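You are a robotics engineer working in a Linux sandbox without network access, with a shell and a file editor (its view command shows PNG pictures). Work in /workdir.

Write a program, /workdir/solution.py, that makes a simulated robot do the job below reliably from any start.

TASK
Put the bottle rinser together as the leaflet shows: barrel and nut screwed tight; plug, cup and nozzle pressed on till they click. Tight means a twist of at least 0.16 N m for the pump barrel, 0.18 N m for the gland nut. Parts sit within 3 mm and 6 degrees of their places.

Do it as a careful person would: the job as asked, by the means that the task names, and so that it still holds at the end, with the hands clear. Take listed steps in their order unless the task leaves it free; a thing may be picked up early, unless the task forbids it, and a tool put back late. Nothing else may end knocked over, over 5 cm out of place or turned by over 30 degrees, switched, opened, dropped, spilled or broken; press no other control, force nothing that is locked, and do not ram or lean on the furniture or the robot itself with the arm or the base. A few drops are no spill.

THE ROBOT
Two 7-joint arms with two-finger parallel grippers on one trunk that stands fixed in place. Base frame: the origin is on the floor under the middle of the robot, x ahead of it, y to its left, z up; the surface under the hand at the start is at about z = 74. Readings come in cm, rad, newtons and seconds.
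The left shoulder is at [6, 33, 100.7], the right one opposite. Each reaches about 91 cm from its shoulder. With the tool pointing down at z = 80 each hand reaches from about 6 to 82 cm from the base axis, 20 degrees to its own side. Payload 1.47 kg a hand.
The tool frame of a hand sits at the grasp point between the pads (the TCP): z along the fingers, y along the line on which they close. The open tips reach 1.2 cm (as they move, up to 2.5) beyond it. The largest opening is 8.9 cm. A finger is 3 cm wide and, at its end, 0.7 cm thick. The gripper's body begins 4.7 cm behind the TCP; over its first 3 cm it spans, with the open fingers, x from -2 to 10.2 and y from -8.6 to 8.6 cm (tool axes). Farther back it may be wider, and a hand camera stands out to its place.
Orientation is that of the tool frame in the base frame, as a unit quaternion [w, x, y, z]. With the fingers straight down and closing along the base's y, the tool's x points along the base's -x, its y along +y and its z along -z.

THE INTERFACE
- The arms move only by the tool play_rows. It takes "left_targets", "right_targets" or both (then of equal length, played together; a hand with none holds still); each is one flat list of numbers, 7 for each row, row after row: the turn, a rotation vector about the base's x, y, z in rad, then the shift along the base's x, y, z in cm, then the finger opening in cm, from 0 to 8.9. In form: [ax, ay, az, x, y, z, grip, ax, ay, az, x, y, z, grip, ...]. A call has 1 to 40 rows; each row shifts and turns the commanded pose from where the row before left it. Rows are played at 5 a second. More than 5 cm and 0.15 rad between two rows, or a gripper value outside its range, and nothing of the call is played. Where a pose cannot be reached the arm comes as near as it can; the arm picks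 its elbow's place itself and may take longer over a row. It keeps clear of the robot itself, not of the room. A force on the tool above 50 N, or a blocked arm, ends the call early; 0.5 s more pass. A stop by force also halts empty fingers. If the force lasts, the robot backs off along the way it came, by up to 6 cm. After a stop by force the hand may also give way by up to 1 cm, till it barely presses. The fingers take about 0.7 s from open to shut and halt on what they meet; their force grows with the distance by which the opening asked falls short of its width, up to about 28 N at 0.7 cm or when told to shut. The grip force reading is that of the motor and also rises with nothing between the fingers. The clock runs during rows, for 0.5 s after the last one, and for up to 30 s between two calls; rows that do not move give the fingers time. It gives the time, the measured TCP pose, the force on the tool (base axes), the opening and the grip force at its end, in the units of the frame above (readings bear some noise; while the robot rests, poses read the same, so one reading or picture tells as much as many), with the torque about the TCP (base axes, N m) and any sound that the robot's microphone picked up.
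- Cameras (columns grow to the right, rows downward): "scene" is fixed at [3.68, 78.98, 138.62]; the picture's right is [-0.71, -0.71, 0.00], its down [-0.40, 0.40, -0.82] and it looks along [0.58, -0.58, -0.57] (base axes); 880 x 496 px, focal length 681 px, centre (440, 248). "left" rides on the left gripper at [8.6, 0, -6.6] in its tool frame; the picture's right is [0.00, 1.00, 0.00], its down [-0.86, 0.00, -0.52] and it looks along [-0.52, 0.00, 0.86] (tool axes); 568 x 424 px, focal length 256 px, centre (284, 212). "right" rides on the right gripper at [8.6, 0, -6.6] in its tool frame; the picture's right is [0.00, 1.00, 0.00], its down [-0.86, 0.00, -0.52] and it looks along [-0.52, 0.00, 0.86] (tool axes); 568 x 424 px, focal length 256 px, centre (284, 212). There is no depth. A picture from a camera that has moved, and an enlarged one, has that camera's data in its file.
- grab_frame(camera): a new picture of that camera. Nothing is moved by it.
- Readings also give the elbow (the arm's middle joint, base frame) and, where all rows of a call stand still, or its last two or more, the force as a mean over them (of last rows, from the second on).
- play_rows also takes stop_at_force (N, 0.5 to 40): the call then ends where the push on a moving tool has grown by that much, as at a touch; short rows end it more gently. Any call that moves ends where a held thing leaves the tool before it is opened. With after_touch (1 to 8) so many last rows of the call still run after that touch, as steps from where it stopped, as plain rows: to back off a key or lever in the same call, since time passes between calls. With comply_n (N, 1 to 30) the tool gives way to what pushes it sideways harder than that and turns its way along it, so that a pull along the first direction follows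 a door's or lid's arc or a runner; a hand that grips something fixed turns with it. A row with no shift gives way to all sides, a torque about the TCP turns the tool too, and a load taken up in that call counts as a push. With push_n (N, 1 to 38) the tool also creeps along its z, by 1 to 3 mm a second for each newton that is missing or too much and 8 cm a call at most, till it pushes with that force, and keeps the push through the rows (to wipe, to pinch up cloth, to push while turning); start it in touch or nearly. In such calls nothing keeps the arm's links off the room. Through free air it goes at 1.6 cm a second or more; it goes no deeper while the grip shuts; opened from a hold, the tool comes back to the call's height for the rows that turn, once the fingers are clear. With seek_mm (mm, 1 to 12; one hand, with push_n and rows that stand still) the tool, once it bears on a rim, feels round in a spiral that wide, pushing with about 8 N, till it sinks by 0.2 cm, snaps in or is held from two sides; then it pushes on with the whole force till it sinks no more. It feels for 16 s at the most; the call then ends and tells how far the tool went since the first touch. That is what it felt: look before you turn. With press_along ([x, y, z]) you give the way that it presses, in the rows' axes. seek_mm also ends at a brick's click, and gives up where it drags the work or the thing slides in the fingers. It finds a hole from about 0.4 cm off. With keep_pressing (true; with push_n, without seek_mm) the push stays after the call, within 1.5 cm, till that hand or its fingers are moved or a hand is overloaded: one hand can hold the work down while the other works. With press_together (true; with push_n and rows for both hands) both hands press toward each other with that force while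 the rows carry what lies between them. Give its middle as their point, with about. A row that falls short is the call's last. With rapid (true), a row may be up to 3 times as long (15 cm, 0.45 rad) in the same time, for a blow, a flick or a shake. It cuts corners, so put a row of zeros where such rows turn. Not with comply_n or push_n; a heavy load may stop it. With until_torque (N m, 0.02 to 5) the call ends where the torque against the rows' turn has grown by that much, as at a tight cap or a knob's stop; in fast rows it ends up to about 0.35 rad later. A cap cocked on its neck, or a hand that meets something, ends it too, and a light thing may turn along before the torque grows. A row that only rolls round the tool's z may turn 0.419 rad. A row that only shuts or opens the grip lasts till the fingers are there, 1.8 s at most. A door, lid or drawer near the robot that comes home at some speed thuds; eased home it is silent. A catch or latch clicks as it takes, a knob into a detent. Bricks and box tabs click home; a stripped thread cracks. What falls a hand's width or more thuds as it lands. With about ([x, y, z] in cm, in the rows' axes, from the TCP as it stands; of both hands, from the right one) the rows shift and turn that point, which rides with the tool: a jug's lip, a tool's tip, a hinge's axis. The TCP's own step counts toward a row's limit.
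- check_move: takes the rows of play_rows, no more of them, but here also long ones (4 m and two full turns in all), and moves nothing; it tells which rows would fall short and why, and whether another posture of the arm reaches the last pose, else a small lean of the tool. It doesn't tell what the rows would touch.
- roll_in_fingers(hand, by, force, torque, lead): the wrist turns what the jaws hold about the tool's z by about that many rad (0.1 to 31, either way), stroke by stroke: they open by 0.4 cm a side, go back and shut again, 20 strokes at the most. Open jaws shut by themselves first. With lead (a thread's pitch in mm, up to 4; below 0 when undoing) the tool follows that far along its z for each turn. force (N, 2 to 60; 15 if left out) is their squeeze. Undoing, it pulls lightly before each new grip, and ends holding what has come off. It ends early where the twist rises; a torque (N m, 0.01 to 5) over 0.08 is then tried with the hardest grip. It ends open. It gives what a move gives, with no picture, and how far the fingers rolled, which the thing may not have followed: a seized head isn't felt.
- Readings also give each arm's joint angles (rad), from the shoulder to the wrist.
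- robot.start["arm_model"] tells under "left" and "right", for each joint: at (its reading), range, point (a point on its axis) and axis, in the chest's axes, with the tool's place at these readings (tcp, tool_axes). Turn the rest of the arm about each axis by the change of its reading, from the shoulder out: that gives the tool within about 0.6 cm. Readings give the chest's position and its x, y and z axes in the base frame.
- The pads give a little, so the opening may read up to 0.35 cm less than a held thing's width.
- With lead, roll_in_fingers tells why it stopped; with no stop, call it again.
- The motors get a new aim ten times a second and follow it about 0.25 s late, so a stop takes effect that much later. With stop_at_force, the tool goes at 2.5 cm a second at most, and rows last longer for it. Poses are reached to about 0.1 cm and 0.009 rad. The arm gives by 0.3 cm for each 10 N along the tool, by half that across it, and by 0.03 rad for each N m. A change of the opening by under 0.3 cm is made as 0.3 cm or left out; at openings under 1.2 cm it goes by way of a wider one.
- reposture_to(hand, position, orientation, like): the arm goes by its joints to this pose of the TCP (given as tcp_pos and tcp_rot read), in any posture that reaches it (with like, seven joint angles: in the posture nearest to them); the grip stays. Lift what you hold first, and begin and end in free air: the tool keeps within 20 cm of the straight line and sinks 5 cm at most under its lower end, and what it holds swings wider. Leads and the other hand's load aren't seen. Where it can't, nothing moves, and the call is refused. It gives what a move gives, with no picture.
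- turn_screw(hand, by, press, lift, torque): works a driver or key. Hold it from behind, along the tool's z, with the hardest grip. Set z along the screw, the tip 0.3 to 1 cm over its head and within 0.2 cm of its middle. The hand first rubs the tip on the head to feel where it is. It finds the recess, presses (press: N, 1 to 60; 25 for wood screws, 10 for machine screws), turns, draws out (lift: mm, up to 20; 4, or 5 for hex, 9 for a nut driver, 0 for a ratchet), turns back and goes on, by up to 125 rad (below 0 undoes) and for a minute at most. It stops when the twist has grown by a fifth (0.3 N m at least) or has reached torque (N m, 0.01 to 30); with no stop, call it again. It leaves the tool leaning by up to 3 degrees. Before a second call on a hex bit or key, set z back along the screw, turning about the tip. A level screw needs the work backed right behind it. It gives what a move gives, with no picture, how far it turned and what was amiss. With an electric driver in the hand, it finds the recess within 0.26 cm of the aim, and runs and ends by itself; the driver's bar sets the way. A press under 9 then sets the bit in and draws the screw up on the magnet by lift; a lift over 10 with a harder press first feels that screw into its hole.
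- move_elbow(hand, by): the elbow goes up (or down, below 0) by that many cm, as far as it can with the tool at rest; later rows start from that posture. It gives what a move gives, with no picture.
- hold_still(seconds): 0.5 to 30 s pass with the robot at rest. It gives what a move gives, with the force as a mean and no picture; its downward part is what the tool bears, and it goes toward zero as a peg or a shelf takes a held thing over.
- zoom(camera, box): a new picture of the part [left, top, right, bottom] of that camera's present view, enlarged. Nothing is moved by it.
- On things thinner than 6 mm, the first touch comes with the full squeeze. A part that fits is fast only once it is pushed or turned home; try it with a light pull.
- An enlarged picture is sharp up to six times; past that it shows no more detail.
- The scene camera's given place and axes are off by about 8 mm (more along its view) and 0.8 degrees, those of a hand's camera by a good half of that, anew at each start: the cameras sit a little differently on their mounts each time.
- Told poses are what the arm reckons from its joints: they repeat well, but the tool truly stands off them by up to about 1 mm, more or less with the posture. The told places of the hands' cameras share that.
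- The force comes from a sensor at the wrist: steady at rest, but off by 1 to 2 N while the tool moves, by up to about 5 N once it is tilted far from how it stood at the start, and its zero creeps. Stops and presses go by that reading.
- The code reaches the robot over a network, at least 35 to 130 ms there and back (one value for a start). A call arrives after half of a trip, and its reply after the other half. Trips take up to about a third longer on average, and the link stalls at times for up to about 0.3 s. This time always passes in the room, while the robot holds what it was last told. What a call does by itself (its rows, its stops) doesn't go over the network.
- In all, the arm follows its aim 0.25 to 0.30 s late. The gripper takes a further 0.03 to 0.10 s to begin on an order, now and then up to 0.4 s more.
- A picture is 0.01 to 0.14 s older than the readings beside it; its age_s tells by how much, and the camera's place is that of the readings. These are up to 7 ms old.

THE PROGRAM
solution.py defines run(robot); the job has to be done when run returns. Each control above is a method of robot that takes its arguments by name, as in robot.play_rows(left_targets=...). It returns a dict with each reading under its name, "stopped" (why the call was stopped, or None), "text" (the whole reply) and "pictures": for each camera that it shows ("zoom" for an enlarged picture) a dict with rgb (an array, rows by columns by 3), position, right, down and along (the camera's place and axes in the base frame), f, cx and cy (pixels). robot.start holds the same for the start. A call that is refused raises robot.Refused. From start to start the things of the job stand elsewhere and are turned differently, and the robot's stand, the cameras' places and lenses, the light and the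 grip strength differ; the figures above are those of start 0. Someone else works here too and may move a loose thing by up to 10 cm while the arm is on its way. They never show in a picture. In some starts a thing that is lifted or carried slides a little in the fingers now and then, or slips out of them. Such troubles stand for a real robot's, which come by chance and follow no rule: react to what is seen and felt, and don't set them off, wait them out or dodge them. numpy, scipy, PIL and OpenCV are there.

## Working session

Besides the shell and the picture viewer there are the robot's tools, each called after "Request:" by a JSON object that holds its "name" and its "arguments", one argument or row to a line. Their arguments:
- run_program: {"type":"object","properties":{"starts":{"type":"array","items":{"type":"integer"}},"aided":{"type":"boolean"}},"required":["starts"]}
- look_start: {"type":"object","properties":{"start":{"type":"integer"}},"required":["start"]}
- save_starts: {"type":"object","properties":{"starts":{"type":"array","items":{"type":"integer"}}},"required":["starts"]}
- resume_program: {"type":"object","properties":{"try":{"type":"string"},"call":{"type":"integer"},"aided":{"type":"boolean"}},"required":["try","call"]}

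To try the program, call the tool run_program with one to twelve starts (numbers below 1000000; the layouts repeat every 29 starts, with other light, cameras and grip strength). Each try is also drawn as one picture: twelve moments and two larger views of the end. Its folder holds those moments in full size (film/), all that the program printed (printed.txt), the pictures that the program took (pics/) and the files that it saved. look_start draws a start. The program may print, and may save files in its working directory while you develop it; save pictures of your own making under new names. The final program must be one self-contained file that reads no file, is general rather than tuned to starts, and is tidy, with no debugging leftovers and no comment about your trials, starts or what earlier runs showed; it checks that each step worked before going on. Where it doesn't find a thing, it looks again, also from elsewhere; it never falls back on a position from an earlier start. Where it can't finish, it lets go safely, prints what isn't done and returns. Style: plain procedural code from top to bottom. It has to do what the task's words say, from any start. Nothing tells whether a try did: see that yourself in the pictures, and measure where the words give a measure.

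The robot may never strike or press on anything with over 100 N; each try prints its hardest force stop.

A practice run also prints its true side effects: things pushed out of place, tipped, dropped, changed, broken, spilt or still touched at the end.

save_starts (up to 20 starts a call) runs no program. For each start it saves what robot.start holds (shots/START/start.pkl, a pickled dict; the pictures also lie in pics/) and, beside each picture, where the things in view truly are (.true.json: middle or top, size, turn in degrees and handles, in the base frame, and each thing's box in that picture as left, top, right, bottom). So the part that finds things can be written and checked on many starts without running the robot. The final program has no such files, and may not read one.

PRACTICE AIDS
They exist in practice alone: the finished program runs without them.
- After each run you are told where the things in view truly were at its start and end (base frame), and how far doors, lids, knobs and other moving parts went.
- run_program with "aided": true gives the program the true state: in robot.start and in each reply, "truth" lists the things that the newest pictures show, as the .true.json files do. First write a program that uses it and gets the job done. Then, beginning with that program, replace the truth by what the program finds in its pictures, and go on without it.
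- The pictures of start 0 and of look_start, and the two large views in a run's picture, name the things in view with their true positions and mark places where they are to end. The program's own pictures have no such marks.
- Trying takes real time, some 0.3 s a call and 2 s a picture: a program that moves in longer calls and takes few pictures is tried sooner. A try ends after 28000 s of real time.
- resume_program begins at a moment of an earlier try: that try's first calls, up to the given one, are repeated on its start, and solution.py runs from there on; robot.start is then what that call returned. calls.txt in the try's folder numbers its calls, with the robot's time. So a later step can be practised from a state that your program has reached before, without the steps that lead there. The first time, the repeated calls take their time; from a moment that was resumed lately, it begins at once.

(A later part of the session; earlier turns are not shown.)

```bash
cd /workdir && cat src/e_room.py src/f_look.py
```

```text
# ---------------------------------------------------------------- keeping clear of things

BODY_BOXES = np.array([[(-2.4, -5, -13), (3, 5, -4.7)], [(6.5, -2.2, -10), (11, 2.2, -5.4)],
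                       [(2, -1.5, -18), (9, 1.5, -8)], [(-4.8, -4.8, -32), (4.8, 4.8, -13)]])
YAWS = np.arange(24) * np.pi / 12


def hand_boxes(opening):
    return np.concatenate([finger_boxes(opening), BODY_BOXES])


@cache
def hand_points(opening):
    """Points all over the hand in the tool frame, closest together on the fingers."""
    clouds = []
    for low, high in hand_boxes(opening):
        spacing = np.clip(-0.2 * high[2], 0.35, 1.6)
        steps = [np.linspace(a, b, int((b - a) / spacing) + 2) for a, b in zip(low, high)]
        points = np.stack(np.meshgrid(*steps), axis=-1).reshape(-1, 3)
        clouds.append(points[((points == low) | (points == high)).any(axis=1)])
    return np.concatenate(clouds)


def points_of(name, pose):
    return carry(pose, surface_of(name, 0.2 + 0.05 * size_of(name)))


def obstacles(but=None):
    return np.concatenate([points_of(*thing) for thing in things(but)] + [np.zeros((0, 3))])


def clearance(tool, opening, points):
    """How far the hand stays from the furniture and from these points, up to 0.6 cm."""
    local = hand_points(round(opening, 1))
    hand = carry(tool, local) + np.outer(np.where(local[:, 2] > -1, 0.12, -0.4), UP)
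    hand = hand[(hand[:, 2] < TABLE + 3) | (hand[:, 0] > rig.leaflet[0, 3] - 8)]
    room = 0.0
    for margin in (0.15, 0.35, 0.6):
        if (hand[:, 2] < rig.ground[cells_of(hand + margin * CIRCLE[::8, None])]).any():
            break
        room = margin
    near = carry(inverse(tool), points)
    near = near[(np.abs(near - [3, 0, -14]) < [9, 9.5, 18]).all(axis=1), None]
    boxes = hand_boxes(opening)
    outside = np.maximum(boxes[:, 0] - near, near - boxes[:, 1]).clip(0)
    return np.linalg.norm(outside, axis=2).min(initial=room)


def rise_needed(points, margin=1.5):
    """How far these points must rise to pass over everything; below 0 if they could sink."""
    rise = (rig.ground[cells_of(points + [margin, 0, 0])] - points[:, 2]).max()
    for name, pose in things():
        middle, cloud = middle_of(name, pose), points_of(name, pose)
        radius = np.linalg.norm(cloud[:, :2] - middle[:2], axis=1).max()
        over = np.linalg.norm(points[:, :2] - middle[:2], axis=1) < radius + margin
        rise = max(rise, cloud[:, 2].max() - points[over, 2].min(initial=1e3))
    return rise + margin


def moving_points(hand, wider):
    """Points of the hand and of what it holds, in the tool frame."""
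    clouds = [hand_points(round(opening, 1))[::5] for opening in (opening_of(hand), wider)]
    return np.concatenate(clouds + ([points_of(*rig.held[hand])] if rig.held[hand] else []))


def way_over(hand, goal, joints, opening):
    """Poses that lead up, across over everything and down to the goal.

    The wrist turns the way that its joints allow, and does so well in front of the leaflet.
    """
    start, first, cloud = rig.aim[hand], joints_of(hand), moving_points(hand, opening)
    distance = np.linalg.norm((goal - start)[:2, 3])
    count = int(max(np.abs(joints - first).max() / 0.25, distance / 3)) + 1
    shares = np.linspace(0, 1, count + 1)
    axes = [start[:3, :3]] + [arm_pose(hand, first + share * (joints - first))[0][:3, :3]
                              for share in shares[1:-1]] + [goal[:3, :3]]
    line = [frame(start[:3, 3] + share * (goal - start)[:3, 3], turned)
            for share, turned in zip(shares, axes)]
    ways = []
    for limit in (200, 66, 56):
        way = [start] + [shifted(pose, [min(limit - pose[0, 3], 0), 0, 0]) for pose in line] + [goal]
        level = max(pose[2, 3] + rise_needed(carry(pose, cloud)) for pose in way)
        if distance > 6:
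            level = max(level, TABLE + 9 - min((cloud @ turned[2]).min() for turned in axes))
        ways.append((level - 0.02 * min(limit, 76), way, level))
        if level < TABLE + 17:
            break
    _, way, level = min(ways, key=lambda option: option[0])
    way = [shifted(pose, UP * max(level - pose[2, 3], 0)) for pose in way]
    return way[:1] + [pose for last, pose in zip(way, way[1:]) if np.abs(pose - last).max() > 1e-3]


def go(hand, poses, step=3.5, **options):
    """A move that must not be stopped."""
    if poses and play(hand, rows_through(hand, poses, step), **options)["stopped"]:
        raise Trouble(f"the {hand} hand was stopped: {rig.reading['stopped']}")


def travel(hand, goal, opening=None):
    """Takes the hand to the goal, changing its opening once it is up; the other makes room first."""
    if rig.working not in (None, hand):
        park(rig.working)
    rig.working, joints = hand, posture_for(hand, goal)
    if joints is None:
        raise Trouble(f"the {hand} hand can't reach a pose")
    opening = rig.grip[hand] if opening is None else opening
    way = way_over(hand, goal, joints, opening)
    if way[0][2, 3] > rig.aim[hand][2, 3] + 0.1:
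        go(hand, way[:1], 2.5)
    rig.grip[hand] = opening
    go(hand, way[1:] or way, 3.0 if rig.held[hand] else 4.5)
    short = np.linalg.norm(difference(tool_pose(hand), way[-1]) * np.repeat([15, 1], 3))
    if short > 2 or abs(joints_of(hand)[4] - joints[4]) > 1.8:
        rise(hand, TABLE + 26)
        reposture(hand, shifted(way[-1], UP * max(TABLE + 26 - way[-1][2, 3], 0)), joints)
    if np.abs(rig.aim[hand] - goal).max() > 1e-3:
        go(hand, [goal], 2.5)


def rise(hand, level):
    go(hand, [shifted(rig.aim[hand], UP * max(level - rig.aim[hand][2, 3], 0))], 2.5)


def parking_pose(hand):
    return pointing_down([28, 42 * SIDE[hand], TABLE + 26], 1.4 * SIDE[hand])


def park(hand):
    rig.working = None
    travel(hand, parking_pose(hand), OPEN)
    rig.working = None


def effort(hand, tool):
    """A rough price for holding the tool so: far out, across, turned round or after a change."""
    away = flange_of(hand, tool)
    facing = unit(away[:2]) @ unit(tool[:2, 0])
    return (max(np.linalg.norm(away) - 62, 0) / 30 + max(-SIDE[hand] * tool[1, 3] - 5, 0) / 15
            + 0.1 * (1 - facing) + 0.5 * (facing < -0.85) + 0.3 * (rig.working not in (None, hand)))


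def awkwardness(joints):
    """A price for a wrist that is near the end of its turn, straight or bent backward."""
    return max(abs(joints[6]) - 2.4, 0) + np.clip(0.3 - joints[5], 0, 0.4) + max(abs(joints[4]) - 1.2, 0)


def cheapest_first(options, surcharge):
    """Yields options, given as (price, ...), by their price plus a surcharge that is slow to
    work out; a surcharge of None rules an option out."""
    queue = sorted((option[0], index, False) for index, option in enumerate(options))
    while queue:
        price, index, final = heapq.heappop(queue)
        if final:
            yield options[index][1:]
        elif (more := surcharge(*options[index][1:])) is not None:
            heapq.heappush(queue, (price + more, index, True))


def approach_of(tool):
    """The way that is nearest to straight up and slides the pads along themselves."""
    return unit(UP - tool[2, 1] * tool[:3, 1])


def tightness(hand, tool, openings, points):
    """A price for how narrowly the hand gets to this pose, or None if it doesn't."""
    room = 1.0
    for back in (0, 1, 2.5, 5):
        room = min(room, clearance(shifted(tool, back * approach_of(tool)), openings[0], points))
        if room < 0.1:
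            return None
    joints = posture_for(hand, tool)
    if joints is None or clearance(tool, openings[1], np.zeros((0, 3))) < 0.1:
        return None
    return 3 * max(0.45 - room, 0) + awkwardness(joints)


# ---------------------------------------------------------------- looking round

def close_up(hand, name, pose, spare=0.8):
    return zoom_on(hand, middle_of(name, pose), 1.1 * size_of(name) + spare)


def wide_view(hand):
    """The camera's whole view, put together from four enlarged quarters."""
    half = rig.picture_size[hand] / 2
    boxes = [np.r_[half * corner, half * corner + half] for corner in ((0, 0), (1, 0), (0, 1), (1, 1))]
    tiles = [view_of(hand, call("zoom", camera=hand, box=box.tolist())["pictures"]["zoom"])
             for box in boxes]
    tiles[0].rgb = np.vstack([np.hstack([tile.rgb for tile in tiles[k:k + 2]]) for k in (0, 2)])
    return tiles[0]


def survey():
    """Views of the whole table, each time from another line."""
    x, height = ((57, 26), (42, 30), (64, 28))[rig.surveys % 3]
    rig.surveys += 1
    views = []
    for hand, stops in (("left", (44, 22, 0)), ("right", (-2, -24))):
        for y in stops:
            look_from(hand, pointing_down([x, y, TABLE + height], SIDE[hand] * np.pi / 2))
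            views.append(wide_view(hand))
    return views


def look_pose(hand, point, yaw, pitches, distance):
    """A pose in free air that points the camera at the point, as (price, tool, joints), or None."""
    for price, pitch in enumerate(pitches):
        tool = pointing_down((0, 0, 0), yaw, pitch)
        camera = tool @ rig.mount[hand]
        tool = shifted(tool, point - distance * camera[:3, 2] - camera[:3, 3])
        lift = max(rise_needed(carry(tool, hand_points(OPEN)[::5]), 2), TABLE + 15 - tool[2, 3], 0)
        tool = shifted(tool, lift * UP)
        joints = posture_for(hand, tool) if lift < 9 else None
        if joints is not None and joints[5] > 0.2:
            return 0.2 * price + 0.03 * lift + effort(hand, tool) + awkwardness(joints), tool, joints
    return None


def hidden_share(name, pose, eye):
    points = points_of(name, pose)
    return behind_parts(things(name), points[::len(points) // 40 + 1], eye).mean()


def two_looks(name, pose, distance=25):
    """A hand and two poses of it that show the part freely from two sides."""
    pairs, middle = [], middle_of(name, pose)
    for hand in HANDS:
        looks = []
        for yaw in YAWS[::2] + rig.chance.uniform(0, 0.5) if SIDE[hand] * middle[1] > -18 else ():
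            if look := look_pose(hand, middle, yaw, (0, 0.25, -0.25, -0.45), distance):
                price, tool, joints = look
                price += 2 * hidden_share(name, pose, (tool @ rig.mount[hand])[:3, 3])
                looks.append((price, yaw, joints[6], tool))
        for first, second in permutations(looks, 2):
            turning = abs(first[2] - joints_of(hand)[6]) + abs(second[2] - first[2]) + abs(second[2])
            price = first[0] + second[0] + np.cos(first[1] - second[1]) ** 2 + 0.04 * turning
            pairs.append((price, hand, (first[3], second[3])))
    if not pairs:
        raise Trouble(f"no hand can look at the {name}")
    return min(pairs, key=lambda pair: pair[0])[1:]


def look_from(hand, tool):
    travel(hand, tool, OPEN)
    rest(hand)


def taken_by_other(name, pose, claimed):
    """Whether a sighting is only another part, whose place is known."""
    middle = middle_of(name, pose)
    return any(np.linalg.norm(middle - middle_of(other, place)) < max(1.2, 0.4 * size_of(other))
               for other, place in claimed if other not in (name, "bowl"))


def find_parts(views):
    """Notes where the parts that aren't fitted lie, and other places where they might."""
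    wanted = [name for name in COLOURS if name not in rig.fitted and name != "bowl"]
    rig.loose = {name: pose for name, pose in rig.loose.items() if name == "bowl"}
    rig.guesses = {name: [] for name in COLOURS}
    for names in ([name for name in wanted if name != "ball"], {"ball"} & set(wanted)):
        found = [(score, name, pose) for name in names for score, pose in locate(name, views)]
        for score, name, pose in sorted(found, key=lambda sighting: -sighting[0]):
            if name not in rig.loose and not taken_by_other(name, pose, things()):
                rig.loose[name] = pose
            else:
                rig.guesses[name].append(pose)


def find_bowl(views):
    """The bowl's pose from the outline of its colour."""
    sightings = sightings_of("bowl", views)
    if not sightings:
        raise Trouble("the bowl is not in sight")
    return frame([*sightings[0][1][:2], TABLE])


def take_stock():
    """Looks over the whole table for the bowl and the loose parts."""
    views = survey()
    bowl = fit("bowl", find_bowl(views), views, (0.6, 0.3, 0.12), (1, 1, 1e-4, 1e-4, 1e-4, 1e-4))
    if "bowl" in rig.fitted:
        rig.bowl = bowl
    else:
        rig.loose["bowl"] = bowl
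    find_parts(views)


def look_closely(name, guess):
    """Two close views of a place; gives them if they show the part, and notes its pose."""
    for _ in range(2):
        hand, tools = two_looks(name, guess)
        views = []
        for tool in tools:
            look_from(hand, tool)
            views.append(close_up(hand, name, guess, 2.2))
        found = [(score, pose) for score, pose in locate(name, views)
                 if not taken_by_other(name, pose, things())]
        if not found:
            return None
        for score, pose in found:
            if np.linalg.norm(middle_of(name, pose) - middle_of(name, guess)) < 2.2 and score > 0.3:
                rig.loose[name] = pose
                return views
        guess = found[0][1]
    return None


def seek(name):
    """Close views of a loose part, wherever it has got to."""
    for surveys_left in (3, 2, 1, 0):
        guesses = [rig.loose[name]] if name in rig.loose else []
        for guess in guesses + (rig.guesses[name][:2] if surveys_left < 3 else []):
            if views := look_closely(name, guess):
                return views
        if surveys_left:
            take_stock()
    raise Lost(f"the {name} is nowhere to be seen")


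def see_bowl(hand):
    """Refits the bowl to a new picture from where the hand is."""
    others = things("bowl") + ([(rig.held[hand][0], held_pose(hand))] if rig.held[hand] else [])
    view = close_up(hand, "bowl", rig.bowl, 0)
    bowl = fit("bowl", rig.bowl, [view], (0.4, 0.2, 0.1, 0.05), UPRIGHT, others=others)
    if agreement("bowl", bowl, view, others) < 0.3:
        view = zoom_on(hand, rig.bowl[:3, 3], 40)
        bowl = fit("bowl", find_bowl([view]), [view], (0.8, 0.4, 0.2, 0.1), UPRIGHT)
        if agreement("bowl", bowl, view) < 0.3:
            raise Trouble("the bowl is not where it was")
    rig.bowl = frame([*bowl[:2, 3], TABLE])
    return view


# ---------------------------------------------------------------- calibrating the hand cameras

def calibration_views(hand, bowl, count):
    middle, looks = middle_of("bowl", bowl), []
    for index, yaw in enumerate(YAWS):
        pitches = ((0, -0.25, -0.45), (-0.25, 0, -0.45), (0.3, 0, -0.25))[index % 3]
        if look := look_pose(hand, middle, yaw, pitches, (24, 31)[index % 2]):
            looks.append(look)
    looks.sort(key=lambda look: look[2][6] * np.sign(-joints_of(hand)[6] or 1))
    if len(looks) < 3:
        raise Trouble(f"the {hand} hand can't look at the bowl")
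    views = []
    for index in np.unique(np.linspace(0, len(looks) - 1, count).round().astype(int)):
        look_from(hand, looks[index][1])
        views.append(close_up(hand, "bowl", bowl, 1.5))
    return views


def remount(hand, mount, views):
    rig.mount[hand] = mount
    for view in views:
        view.camera = view.tool @ rig.mount[view.hand]


def calibrate(hand, bowl, count):
    """Finds how the camera truly sits on the hand from views of the bowl; gives the bowl's pose."""
    views, mount = calibration_views(hand, bowl, count), rig.mount[hand]
    slopes, places = [[0, 0, 0, 0, 0, 3], *(0.03 * np.eye(6)[:3])], [3 * TABLE, 0, 0, 0]
    for view in views:
        for _, middle, _, _ in sightings_of("bowl", [view])[:1]:
            alone = fit("bowl", pose_from("bowl", middle, UP), [view], (0.5, 0.25, 0.1), UPRIGHT)
            slopes += np.c_[-view.camera[:3, :3], np.eye(3)].tolist()
            places += alone[:3, 3].tolist()
    rough = np.linalg.lstsq(np.array(slopes), np.array(places), rcond=None)[0]
    total = np.r_[rough[:3], 0, 0, 0, rough[3:] - [*rough[3:5], TABLE]]
    slack = np.array([0.6, 0.6, 0.6, 0.01, 0.01, 0.01, 1, 1, 0.02])
    for reach in np.repeat([0.5, 0.25, 0.12, 0.06, 0.05], 2):
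        remount(hand, mount @ nudge(total[:6]), views)
        bowl = frame([*rough[3:5], TABLE] + total[6:])
        matches = []
        for view in views:
            points, directions = edges_in(view, "bowl", bowl)
            ways, misses, strengths = match_edges(view, points, directions, reach)
            matches.append((np.c_[-motion_slopes(points, ways, view.camera), ways], misses, strengths))
        total += robust_step(*map(np.concatenate, zip(*matches)), reach, slack, total)
    if min(agreement("bowl", bowl, view) for view in views) < 0.35:
        rig.mount[hand] = mount
        raise Trouble(f"the {hand} camera's views of the bowl don't agree")
    return bowl
```

```bash
cd /workdir && cat src/g_handle.py
```

```text
# ---------------------------------------------------------------- taking and putting down

# Width between the pads, height of the gripped point, its depth behind the finger tips, and
# the tool's pitches against the part with which it can be fitted.
GRIPS = {"bowl": (2.18, 2.4, 0.8, (0, 0.2)), "strainer": (5.39, 1.6, 0.8, (0, 0.25, -0.25)),
         "plug": (1.8, 1.55, 0.55, (0,)), "seal": (3.6, 0.25, 0.22, (0,)),
         "barrel": (3.42, 4.7, 1.5, (0,)), "ball": (1.4, 0.7, 0.45, (0,)),
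         "spring": (2.15, 3.75, 0.75, (0,)), "plunger": (0.89, 7.8, 1.6, (0, 0.25, -0.25, 0.45)),
         "bush": (1.81, 1.75, 0.45, (0,)), "nut": (4.2, 1.2, 0.4, (0,)),
         "grid": (5.5, 1.75, 0.33, (-0.65,)), "cup": (5.4, 3.1, 0.5, (0, 0.2)),
         "nozzle": (1.7, 1.1, 0.6, (0,))}
# Heights at which a part may be gripped just to turn it over or to bring it nearer.
SPARE_LEVELS = {"strainer": (1.2, 2.0), "plug": (1.5, 2.05), "seal": (0.25,), "barrel": (3.75, 5.0),
                "ball": (0.7,), "spring": (2.25, 3.3), "plunger": (5.8,), "bush": (1.6, 1.95),
                "nut": (0.8, 1.3), "grid": (1.75,), "cup": (3.05,), "nozzle": (0.9, 1.55), "bowl": ()}
SQUEEZED_TO = {"seal": 2.8, "spring": 1.8}
LEANS = (-0.66, 1.02)


def hold_of(name, pitch, level, aside, depth):
    """The part's pose in the tool frame when the pads take it across its axis."""
    axes = pointing_down((0, 0, 0), 0, pitch)[:3, :3].T
    return frame([aside, 0, tip_reach(GRIPS[name][0]) - depth], axes) @ frame(-level * UP)


def pitch_of(held):
    return np.arctan2(held[0, 2], -held[2, 2])


def fitting_holds(name):
    """Holds with which the part can be fitted, as (price, held); the best one comes first."""
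    _, level, depth, pitches = GRIPS[name]
    asides = {"grid": (0.9,), "plug": (0,), "ball": (0, 0.6, -0.6, 1, -1)}.get(name, (0, 0.6, -0.6))
    return [(abs(pitch) + abs(aside) + 5 * higher, hold_of(name, pitch, level, aside, depth - higher))
            for pitch in pitches for aside in asides for higher in (0, 0.1)]


def spare_holds(name, pitches):
    return [(0.3 * index + 0.4 * abs(aside) + 0.5 * (0.9 - depth), hold_of(name, pitch, level, aside, depth))
            for index, level in enumerate(SPARE_LEVELS[name]) for pitch in pitches
            for aside in (0, -0.65, 0.65, -1.05, 1.05) for depth in (0.9, 0.5, 0.22)]


def openings_for(name):
    width = GRIPS[name][0]
    return width + 1.2, SQUEEZED_TO.get(name, width)


def tips_stay_up(name, pose, tool):
    """Whether the finger tips stay above the level that the part lies on."""
    shut = openings_for(name)[1]
    tips = carry(tool, [(x, y * (shut / 2 + 0.7), tip_reach(shut)) for x in (-1.5, 1.5) for y in (-1, 1)])
    return tips[:, 2].min() > lowest_of(name, pose) - 0.05


def grasps_of(name, pose, holds):
    """Yields the ways to take a part with one of these holds as (hand, held, tool), best first."""
    level = turn(UP * np.arctan2(pose[1, 2], pose[0, 2])) @ turn([0, tilt_of(pose), 0])
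    spun = [frame(pose[:3, 3], level @ turn(UP * spin)) for spin in YAWS]
    points, options = np.r_[obstacles(name), points_of(name, pose)], []
    for price, held in holds:
        for tool in np.array(spun) @ inverse(held):
            lean, roll = np.arccos(np.clip(-tool[2, 2], -1, 1)), abs(tool[2, 1])
            if lean < LEANS[1] and roll < 0.55 and tips_stay_up(name, pose, tool):
                options += [(price + 0.4 * lean + roll + effort(hand, tool), hand, held, tool)
                            for hand in HANDS if within_reach(hand, tool)]
    return cheapest_first(options, lambda hand, _, tool: tightness(hand, tool, openings_for(name), points))


def room_round(spots, name):
    """How far the part would be from the boards and the other parts at these spots, up to 6 cm."""
    rims = [carry(pose, line_edges(rim_of(board))[0]) for board, pose in rig.boards.items()]
    points = np.concatenate(rims + [obstacles(name)[::3]])
    gaps = np.linalg.norm(spots[:, None, :2] - points[:, :2], axis=2).min(axis=1)
    return np.minimum(gaps - size_of(name), 6)


def free_spots(name, hand):
    """Two places on the bare table in front of the hand, well away from everything."""
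    spots = np.array([(x, y * SIDE[hand], TABLE) for x in (34, 37, 40, 43) for y in range(2, 32, 2)])
    room = room_round(spots, name)
    score = room - 0.05 * np.abs(spots[:, :2] - [40, 20 * SIDE[hand]]).sum(axis=1)
    return [spots[index] for index in np.argsort(-score)[:4:3] if room[index] > 1]


def places_for(name, hand, held, lean):
    """Yields tool poses of this lean that put the held part on a free spot, best first."""
    points, options = obstacles(name), []
    level = pointing_down((0, 0, 0), 0, lean)
    if not LEANS[0] <= lean <= LEANS[1] or not tips_stay_up(name, level @ held, level):
        return iter(())
    for index, spot in enumerate(free_spots(name, hand)):
        for yaw in YAWS:
            tool = pointing_down((0, 0, 0), yaw, lean)
            below = [*middle_of(name, tool @ held)[:2], lowest_of(name, tool @ held)]
            tool = shifted(tool, spot - below)
            options.append((0.5 * index + effort(hand, tool), tool))
    found = cheapest_first(options, lambda tool: tightness(hand, tool, openings_for(name), points))
    return (tool for tool, in found)


def plan_standing(name, pose):
    """A grasp of the part and a pose that then stands it on a free spot, or None."""
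    pitches = (0, 0.25, -0.25, 0.45, -0.45, 0.62, -0.62, 0.8, 0.96)
    holds = [(price + 0.3 * abs(pitch_of(held)), held) for price, held in spare_holds(name, pitches)
             if tips_stay_up(name, np.eye(4), inverse(held))]
    for hand, held, tool in islice(grasps_of(name, pose, fitting_holds(name) + holds), 12):
        for place in places_for(name, hand, held, pitch_of(held)):
            return hand, held, tool, place
    return None


def plan_laying(name, pose):
    """A grasp of the part and a pose that lays it down so that it can be stood up next."""
    tilt = tilt_of(pose)
    pitches = [sign * tilt + lean for sign in (-1, 1) for lean in (0, 0.3, -0.3, 0.6, -0.6, 0.95)]
    lying = tilt if 0.8 < tilt < 1.9 else np.pi / 2
    for hand, held, tool in islice(grasps_of(name, pose, spare_holds(name, pitches)), 30):
        leans = [(pitch_of(held) + sign * lying + np.pi) % (2 * np.pi) - np.pi for sign in (-1, 1)]
        for lean in sorted(leans, key=abs):
            for place in islice(places_for(name, hand, held, lean), 0, 24, 3):
                if tilt > 1.9 or plan_standing(name, place @ held):
                    return hand, held, tool, place
    return None


def held_pose(hand):
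    return tool_pose(hand) @ rig.held[hand][1]


def see_held(hand):
    """Checks that the part is still between the pads, and refits its pose there."""
    name, held = rig.held[hand]
    width = GRIPS[name][0]
    if name != "seal" and abs(opening_of(hand) - width + 0.1) > (0.2 if name == "spring" else 0.4):
        raise Trouble(f"the {name} is not held as it should be")
    if name == "bowl":
        return
    view = close_up(hand, name, held_pose(hand))
    squash = np.diag([1, opening_of(hand) / width if name == "seal" else 1, 1, 1])
    gripped = view.tool @ frame([0, 0, tip_reach(width) - 0.5])
    best = (0,)
    for slide, swing in ((0, 0), (0.5, 0), (0, 0.2), (0, -0.2), (0.5, 0.2), (0.5, -0.2), (1, 0)):
        guess = gripped @ frame(axes=turn([0, swing, 0])) @ inverse(gripped) @ view.tool @ squash @ held
        pose = fit(name, shifted(guess, -slide * UP), [view], (0.2, 0.1, 0.05, 0.03),
                   (0.3, 0.05, 0.2, 0.005, 0.08, 1e-4), basis=gripped)
        best = max(best, (agreement(name, pose, view) - 0.05 * bool(slide or swing), pose), key=lambda b: b[0])
        if best[0] > 0.5 or name in ("spring", "ball"):
            break
    if best[0] > 0.25:
        fitted = inverse(squash) @ inverse(view.tool) @ best[1]
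        rig.held[hand] = name, frame(fitted[:3, 3], turn(turn_vector(fitted[:3, :3])))
    elif name not in ("spring", "ball"):
        raise Trouble(f"the {name} is not seen between the fingers")


def take(name, hand, held, tool, views):
    """Grips a loose part and lifts it a little."""
    pose, (wide, shut) = rig.loose[name], openings_for(name)
    top = points_of(name, pose)[:, 2].max() if name != "bowl" else TABLE + 6
    back = approach_of(tool) * max(top + 2 - carry(tool, hand_points(round(shut, 1)))[:, 2].min(), 2)
    travel(hand, shifted(tool, back), min(wide + 2, OPEN))
    rest(hand)
    if name not in ("spring", "ball"):
        view, others = close_up(hand, name, pose), things(name)
        again = fit(name, pose, views + [view], (0.12, 0.06), SETTLED if tilt_of(pose) < 0.02 else FREE,
                    others=others)
        if agreement(name, again, view, others) < 0.25:
            raise Trouble(f"the {name} is no longer where it was")
        tool, pose = again @ inverse(pose) @ tool, again
    rig.grip[hand] = wide
    go(hand, [shifted(tool, back)] * 3)
    move(hand, tool, 1.0, stop_at_force=6)
    rest(hand)
    if np.linalg.norm((tool_pose(hand) - tool)[:3, 3]) > 0.45:
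        raise Trouble(f"the fingers met something on their way to the {name}")
    held = inverse(tool_pose(hand)) @ pose
    held = frame(-carry(held, GRIPS[name][1] * UP) * [0, 1, 0]) @ held
    set_grip(hand, SQUEEZED_TO.get(name, 0))
    if name != "seal" and abs(opening_of(hand) - GRIPS[name][0] + 0.1) > 0.45:
        raise Trouble(f"the fingers did not close on the {name}")
    rig.held[hand] = name, held
    del rig.loose[name]
    go(hand, [shifted(rig.aim[hand], 2.5 * approach_of(tool))], 0.7)
    rest(hand)
    see_held(hand)


def release(hand, opening, lift):
    """Lets the part go, first only loosely so that the pads still guide it, and draws back."""
    name = rig.held[hand][0]
    rig.held[hand] = None
    if name != "seal":
        set_grip(hand, GRIPS[name][0] + 0.4)
    set_grip(hand, opening)
    go(hand, [shifted(rig.aim[hand], lift * approach_of(rig.aim[hand]))], 1.5)


def put_down(hand, place):
    """Sets the held part on the table from about this pose of the tool."""
    name = rig.held[hand][0]
    travel(hand, shifted(place, 2.5 * UP))
    rest(hand)
    see_held(hand)
    held = rig.held[hand][1]
    if tilt_of(place @ held) < 0.3:
        place = upright_over(held, (place @ held)[:3, 3], place)
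    place = shifted(place, UP * (TABLE - lowest_of(name, place @ held)))
    go(hand, [shifted(place, 0.7 * UP)], 1.0)
    move(hand, shifted(place, -UP * (0.03 if name == "seal" else 0.3)), 0.2, stop_at_force=2.5)
    rest(hand)
    rig.loose[name] = held_pose(hand)
    release(hand, openings_for(name)[0] + 0.6, 3)


def upright_over(held, target, like):
    """The tool pose nearest to the given one that holds the part upright with its foot there."""
    tool = frame(axes=tipped((like @ held)[:3, 2]).T @ like[:3, :3])
    return shifted(tool, target - (tool @ held)[:3, 3])


def fetch(name):
    """Gets the part into a hand, ready to be fitted; stands it up first if it has to."""
    for _ in range(5):
        views = seek(name)
        pose = rig.loose[name]
        for hand, held, tool in grasps_of(name, pose, fitting_holds(name)):
            take(name, hand, held, tool, views)
            return hand
        plan = plan_standing(name, pose) or plan_laying(name, pose)
        if not plan:
            raise Trouble(f"the fingers can't get at the {name}")
        take(name, *plan[:3], views)
        put_down(plan[0], plan[3])
    raise Trouble(f"the {name} won't stand up")


def free_hands():
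    """After a mishap: puts down what is still held, lets go and lifts the hand clear."""
    hand = rig.working
    if hand is None:
        return
    reset_aim(hand)
    if rig.held[hand] and opening_of(hand) > rig.grip[hand] + 0.15:
        name, held = rig.held[hand]
        now = np.arctan2(rig.aim[hand][2, 0], -rig.aim[hand][2, 2])
        for place in chain(*(places_for(name, hand, held, lean) for lean in (pitch_of(held), now))):
            try:
                put_down(hand, place)
            except Trouble:
                reset_aim(hand)
            break
    if rig.held[hand]:
        rig.loose.pop(rig.held[hand][0], None)
    rig.held[hand] = None
    if rig.grip[hand] < opening_of(hand) - 0.15 or rig.reading[hand + "_finger_force"] > 3:
        set_grip(hand, opening_of(hand) + 1)
    for _ in range(2):
        move(hand, shifted(rig.aim[hand], UP * max(TABLE + 23 - rig.aim[hand][2, 3], 0)), 2)
```

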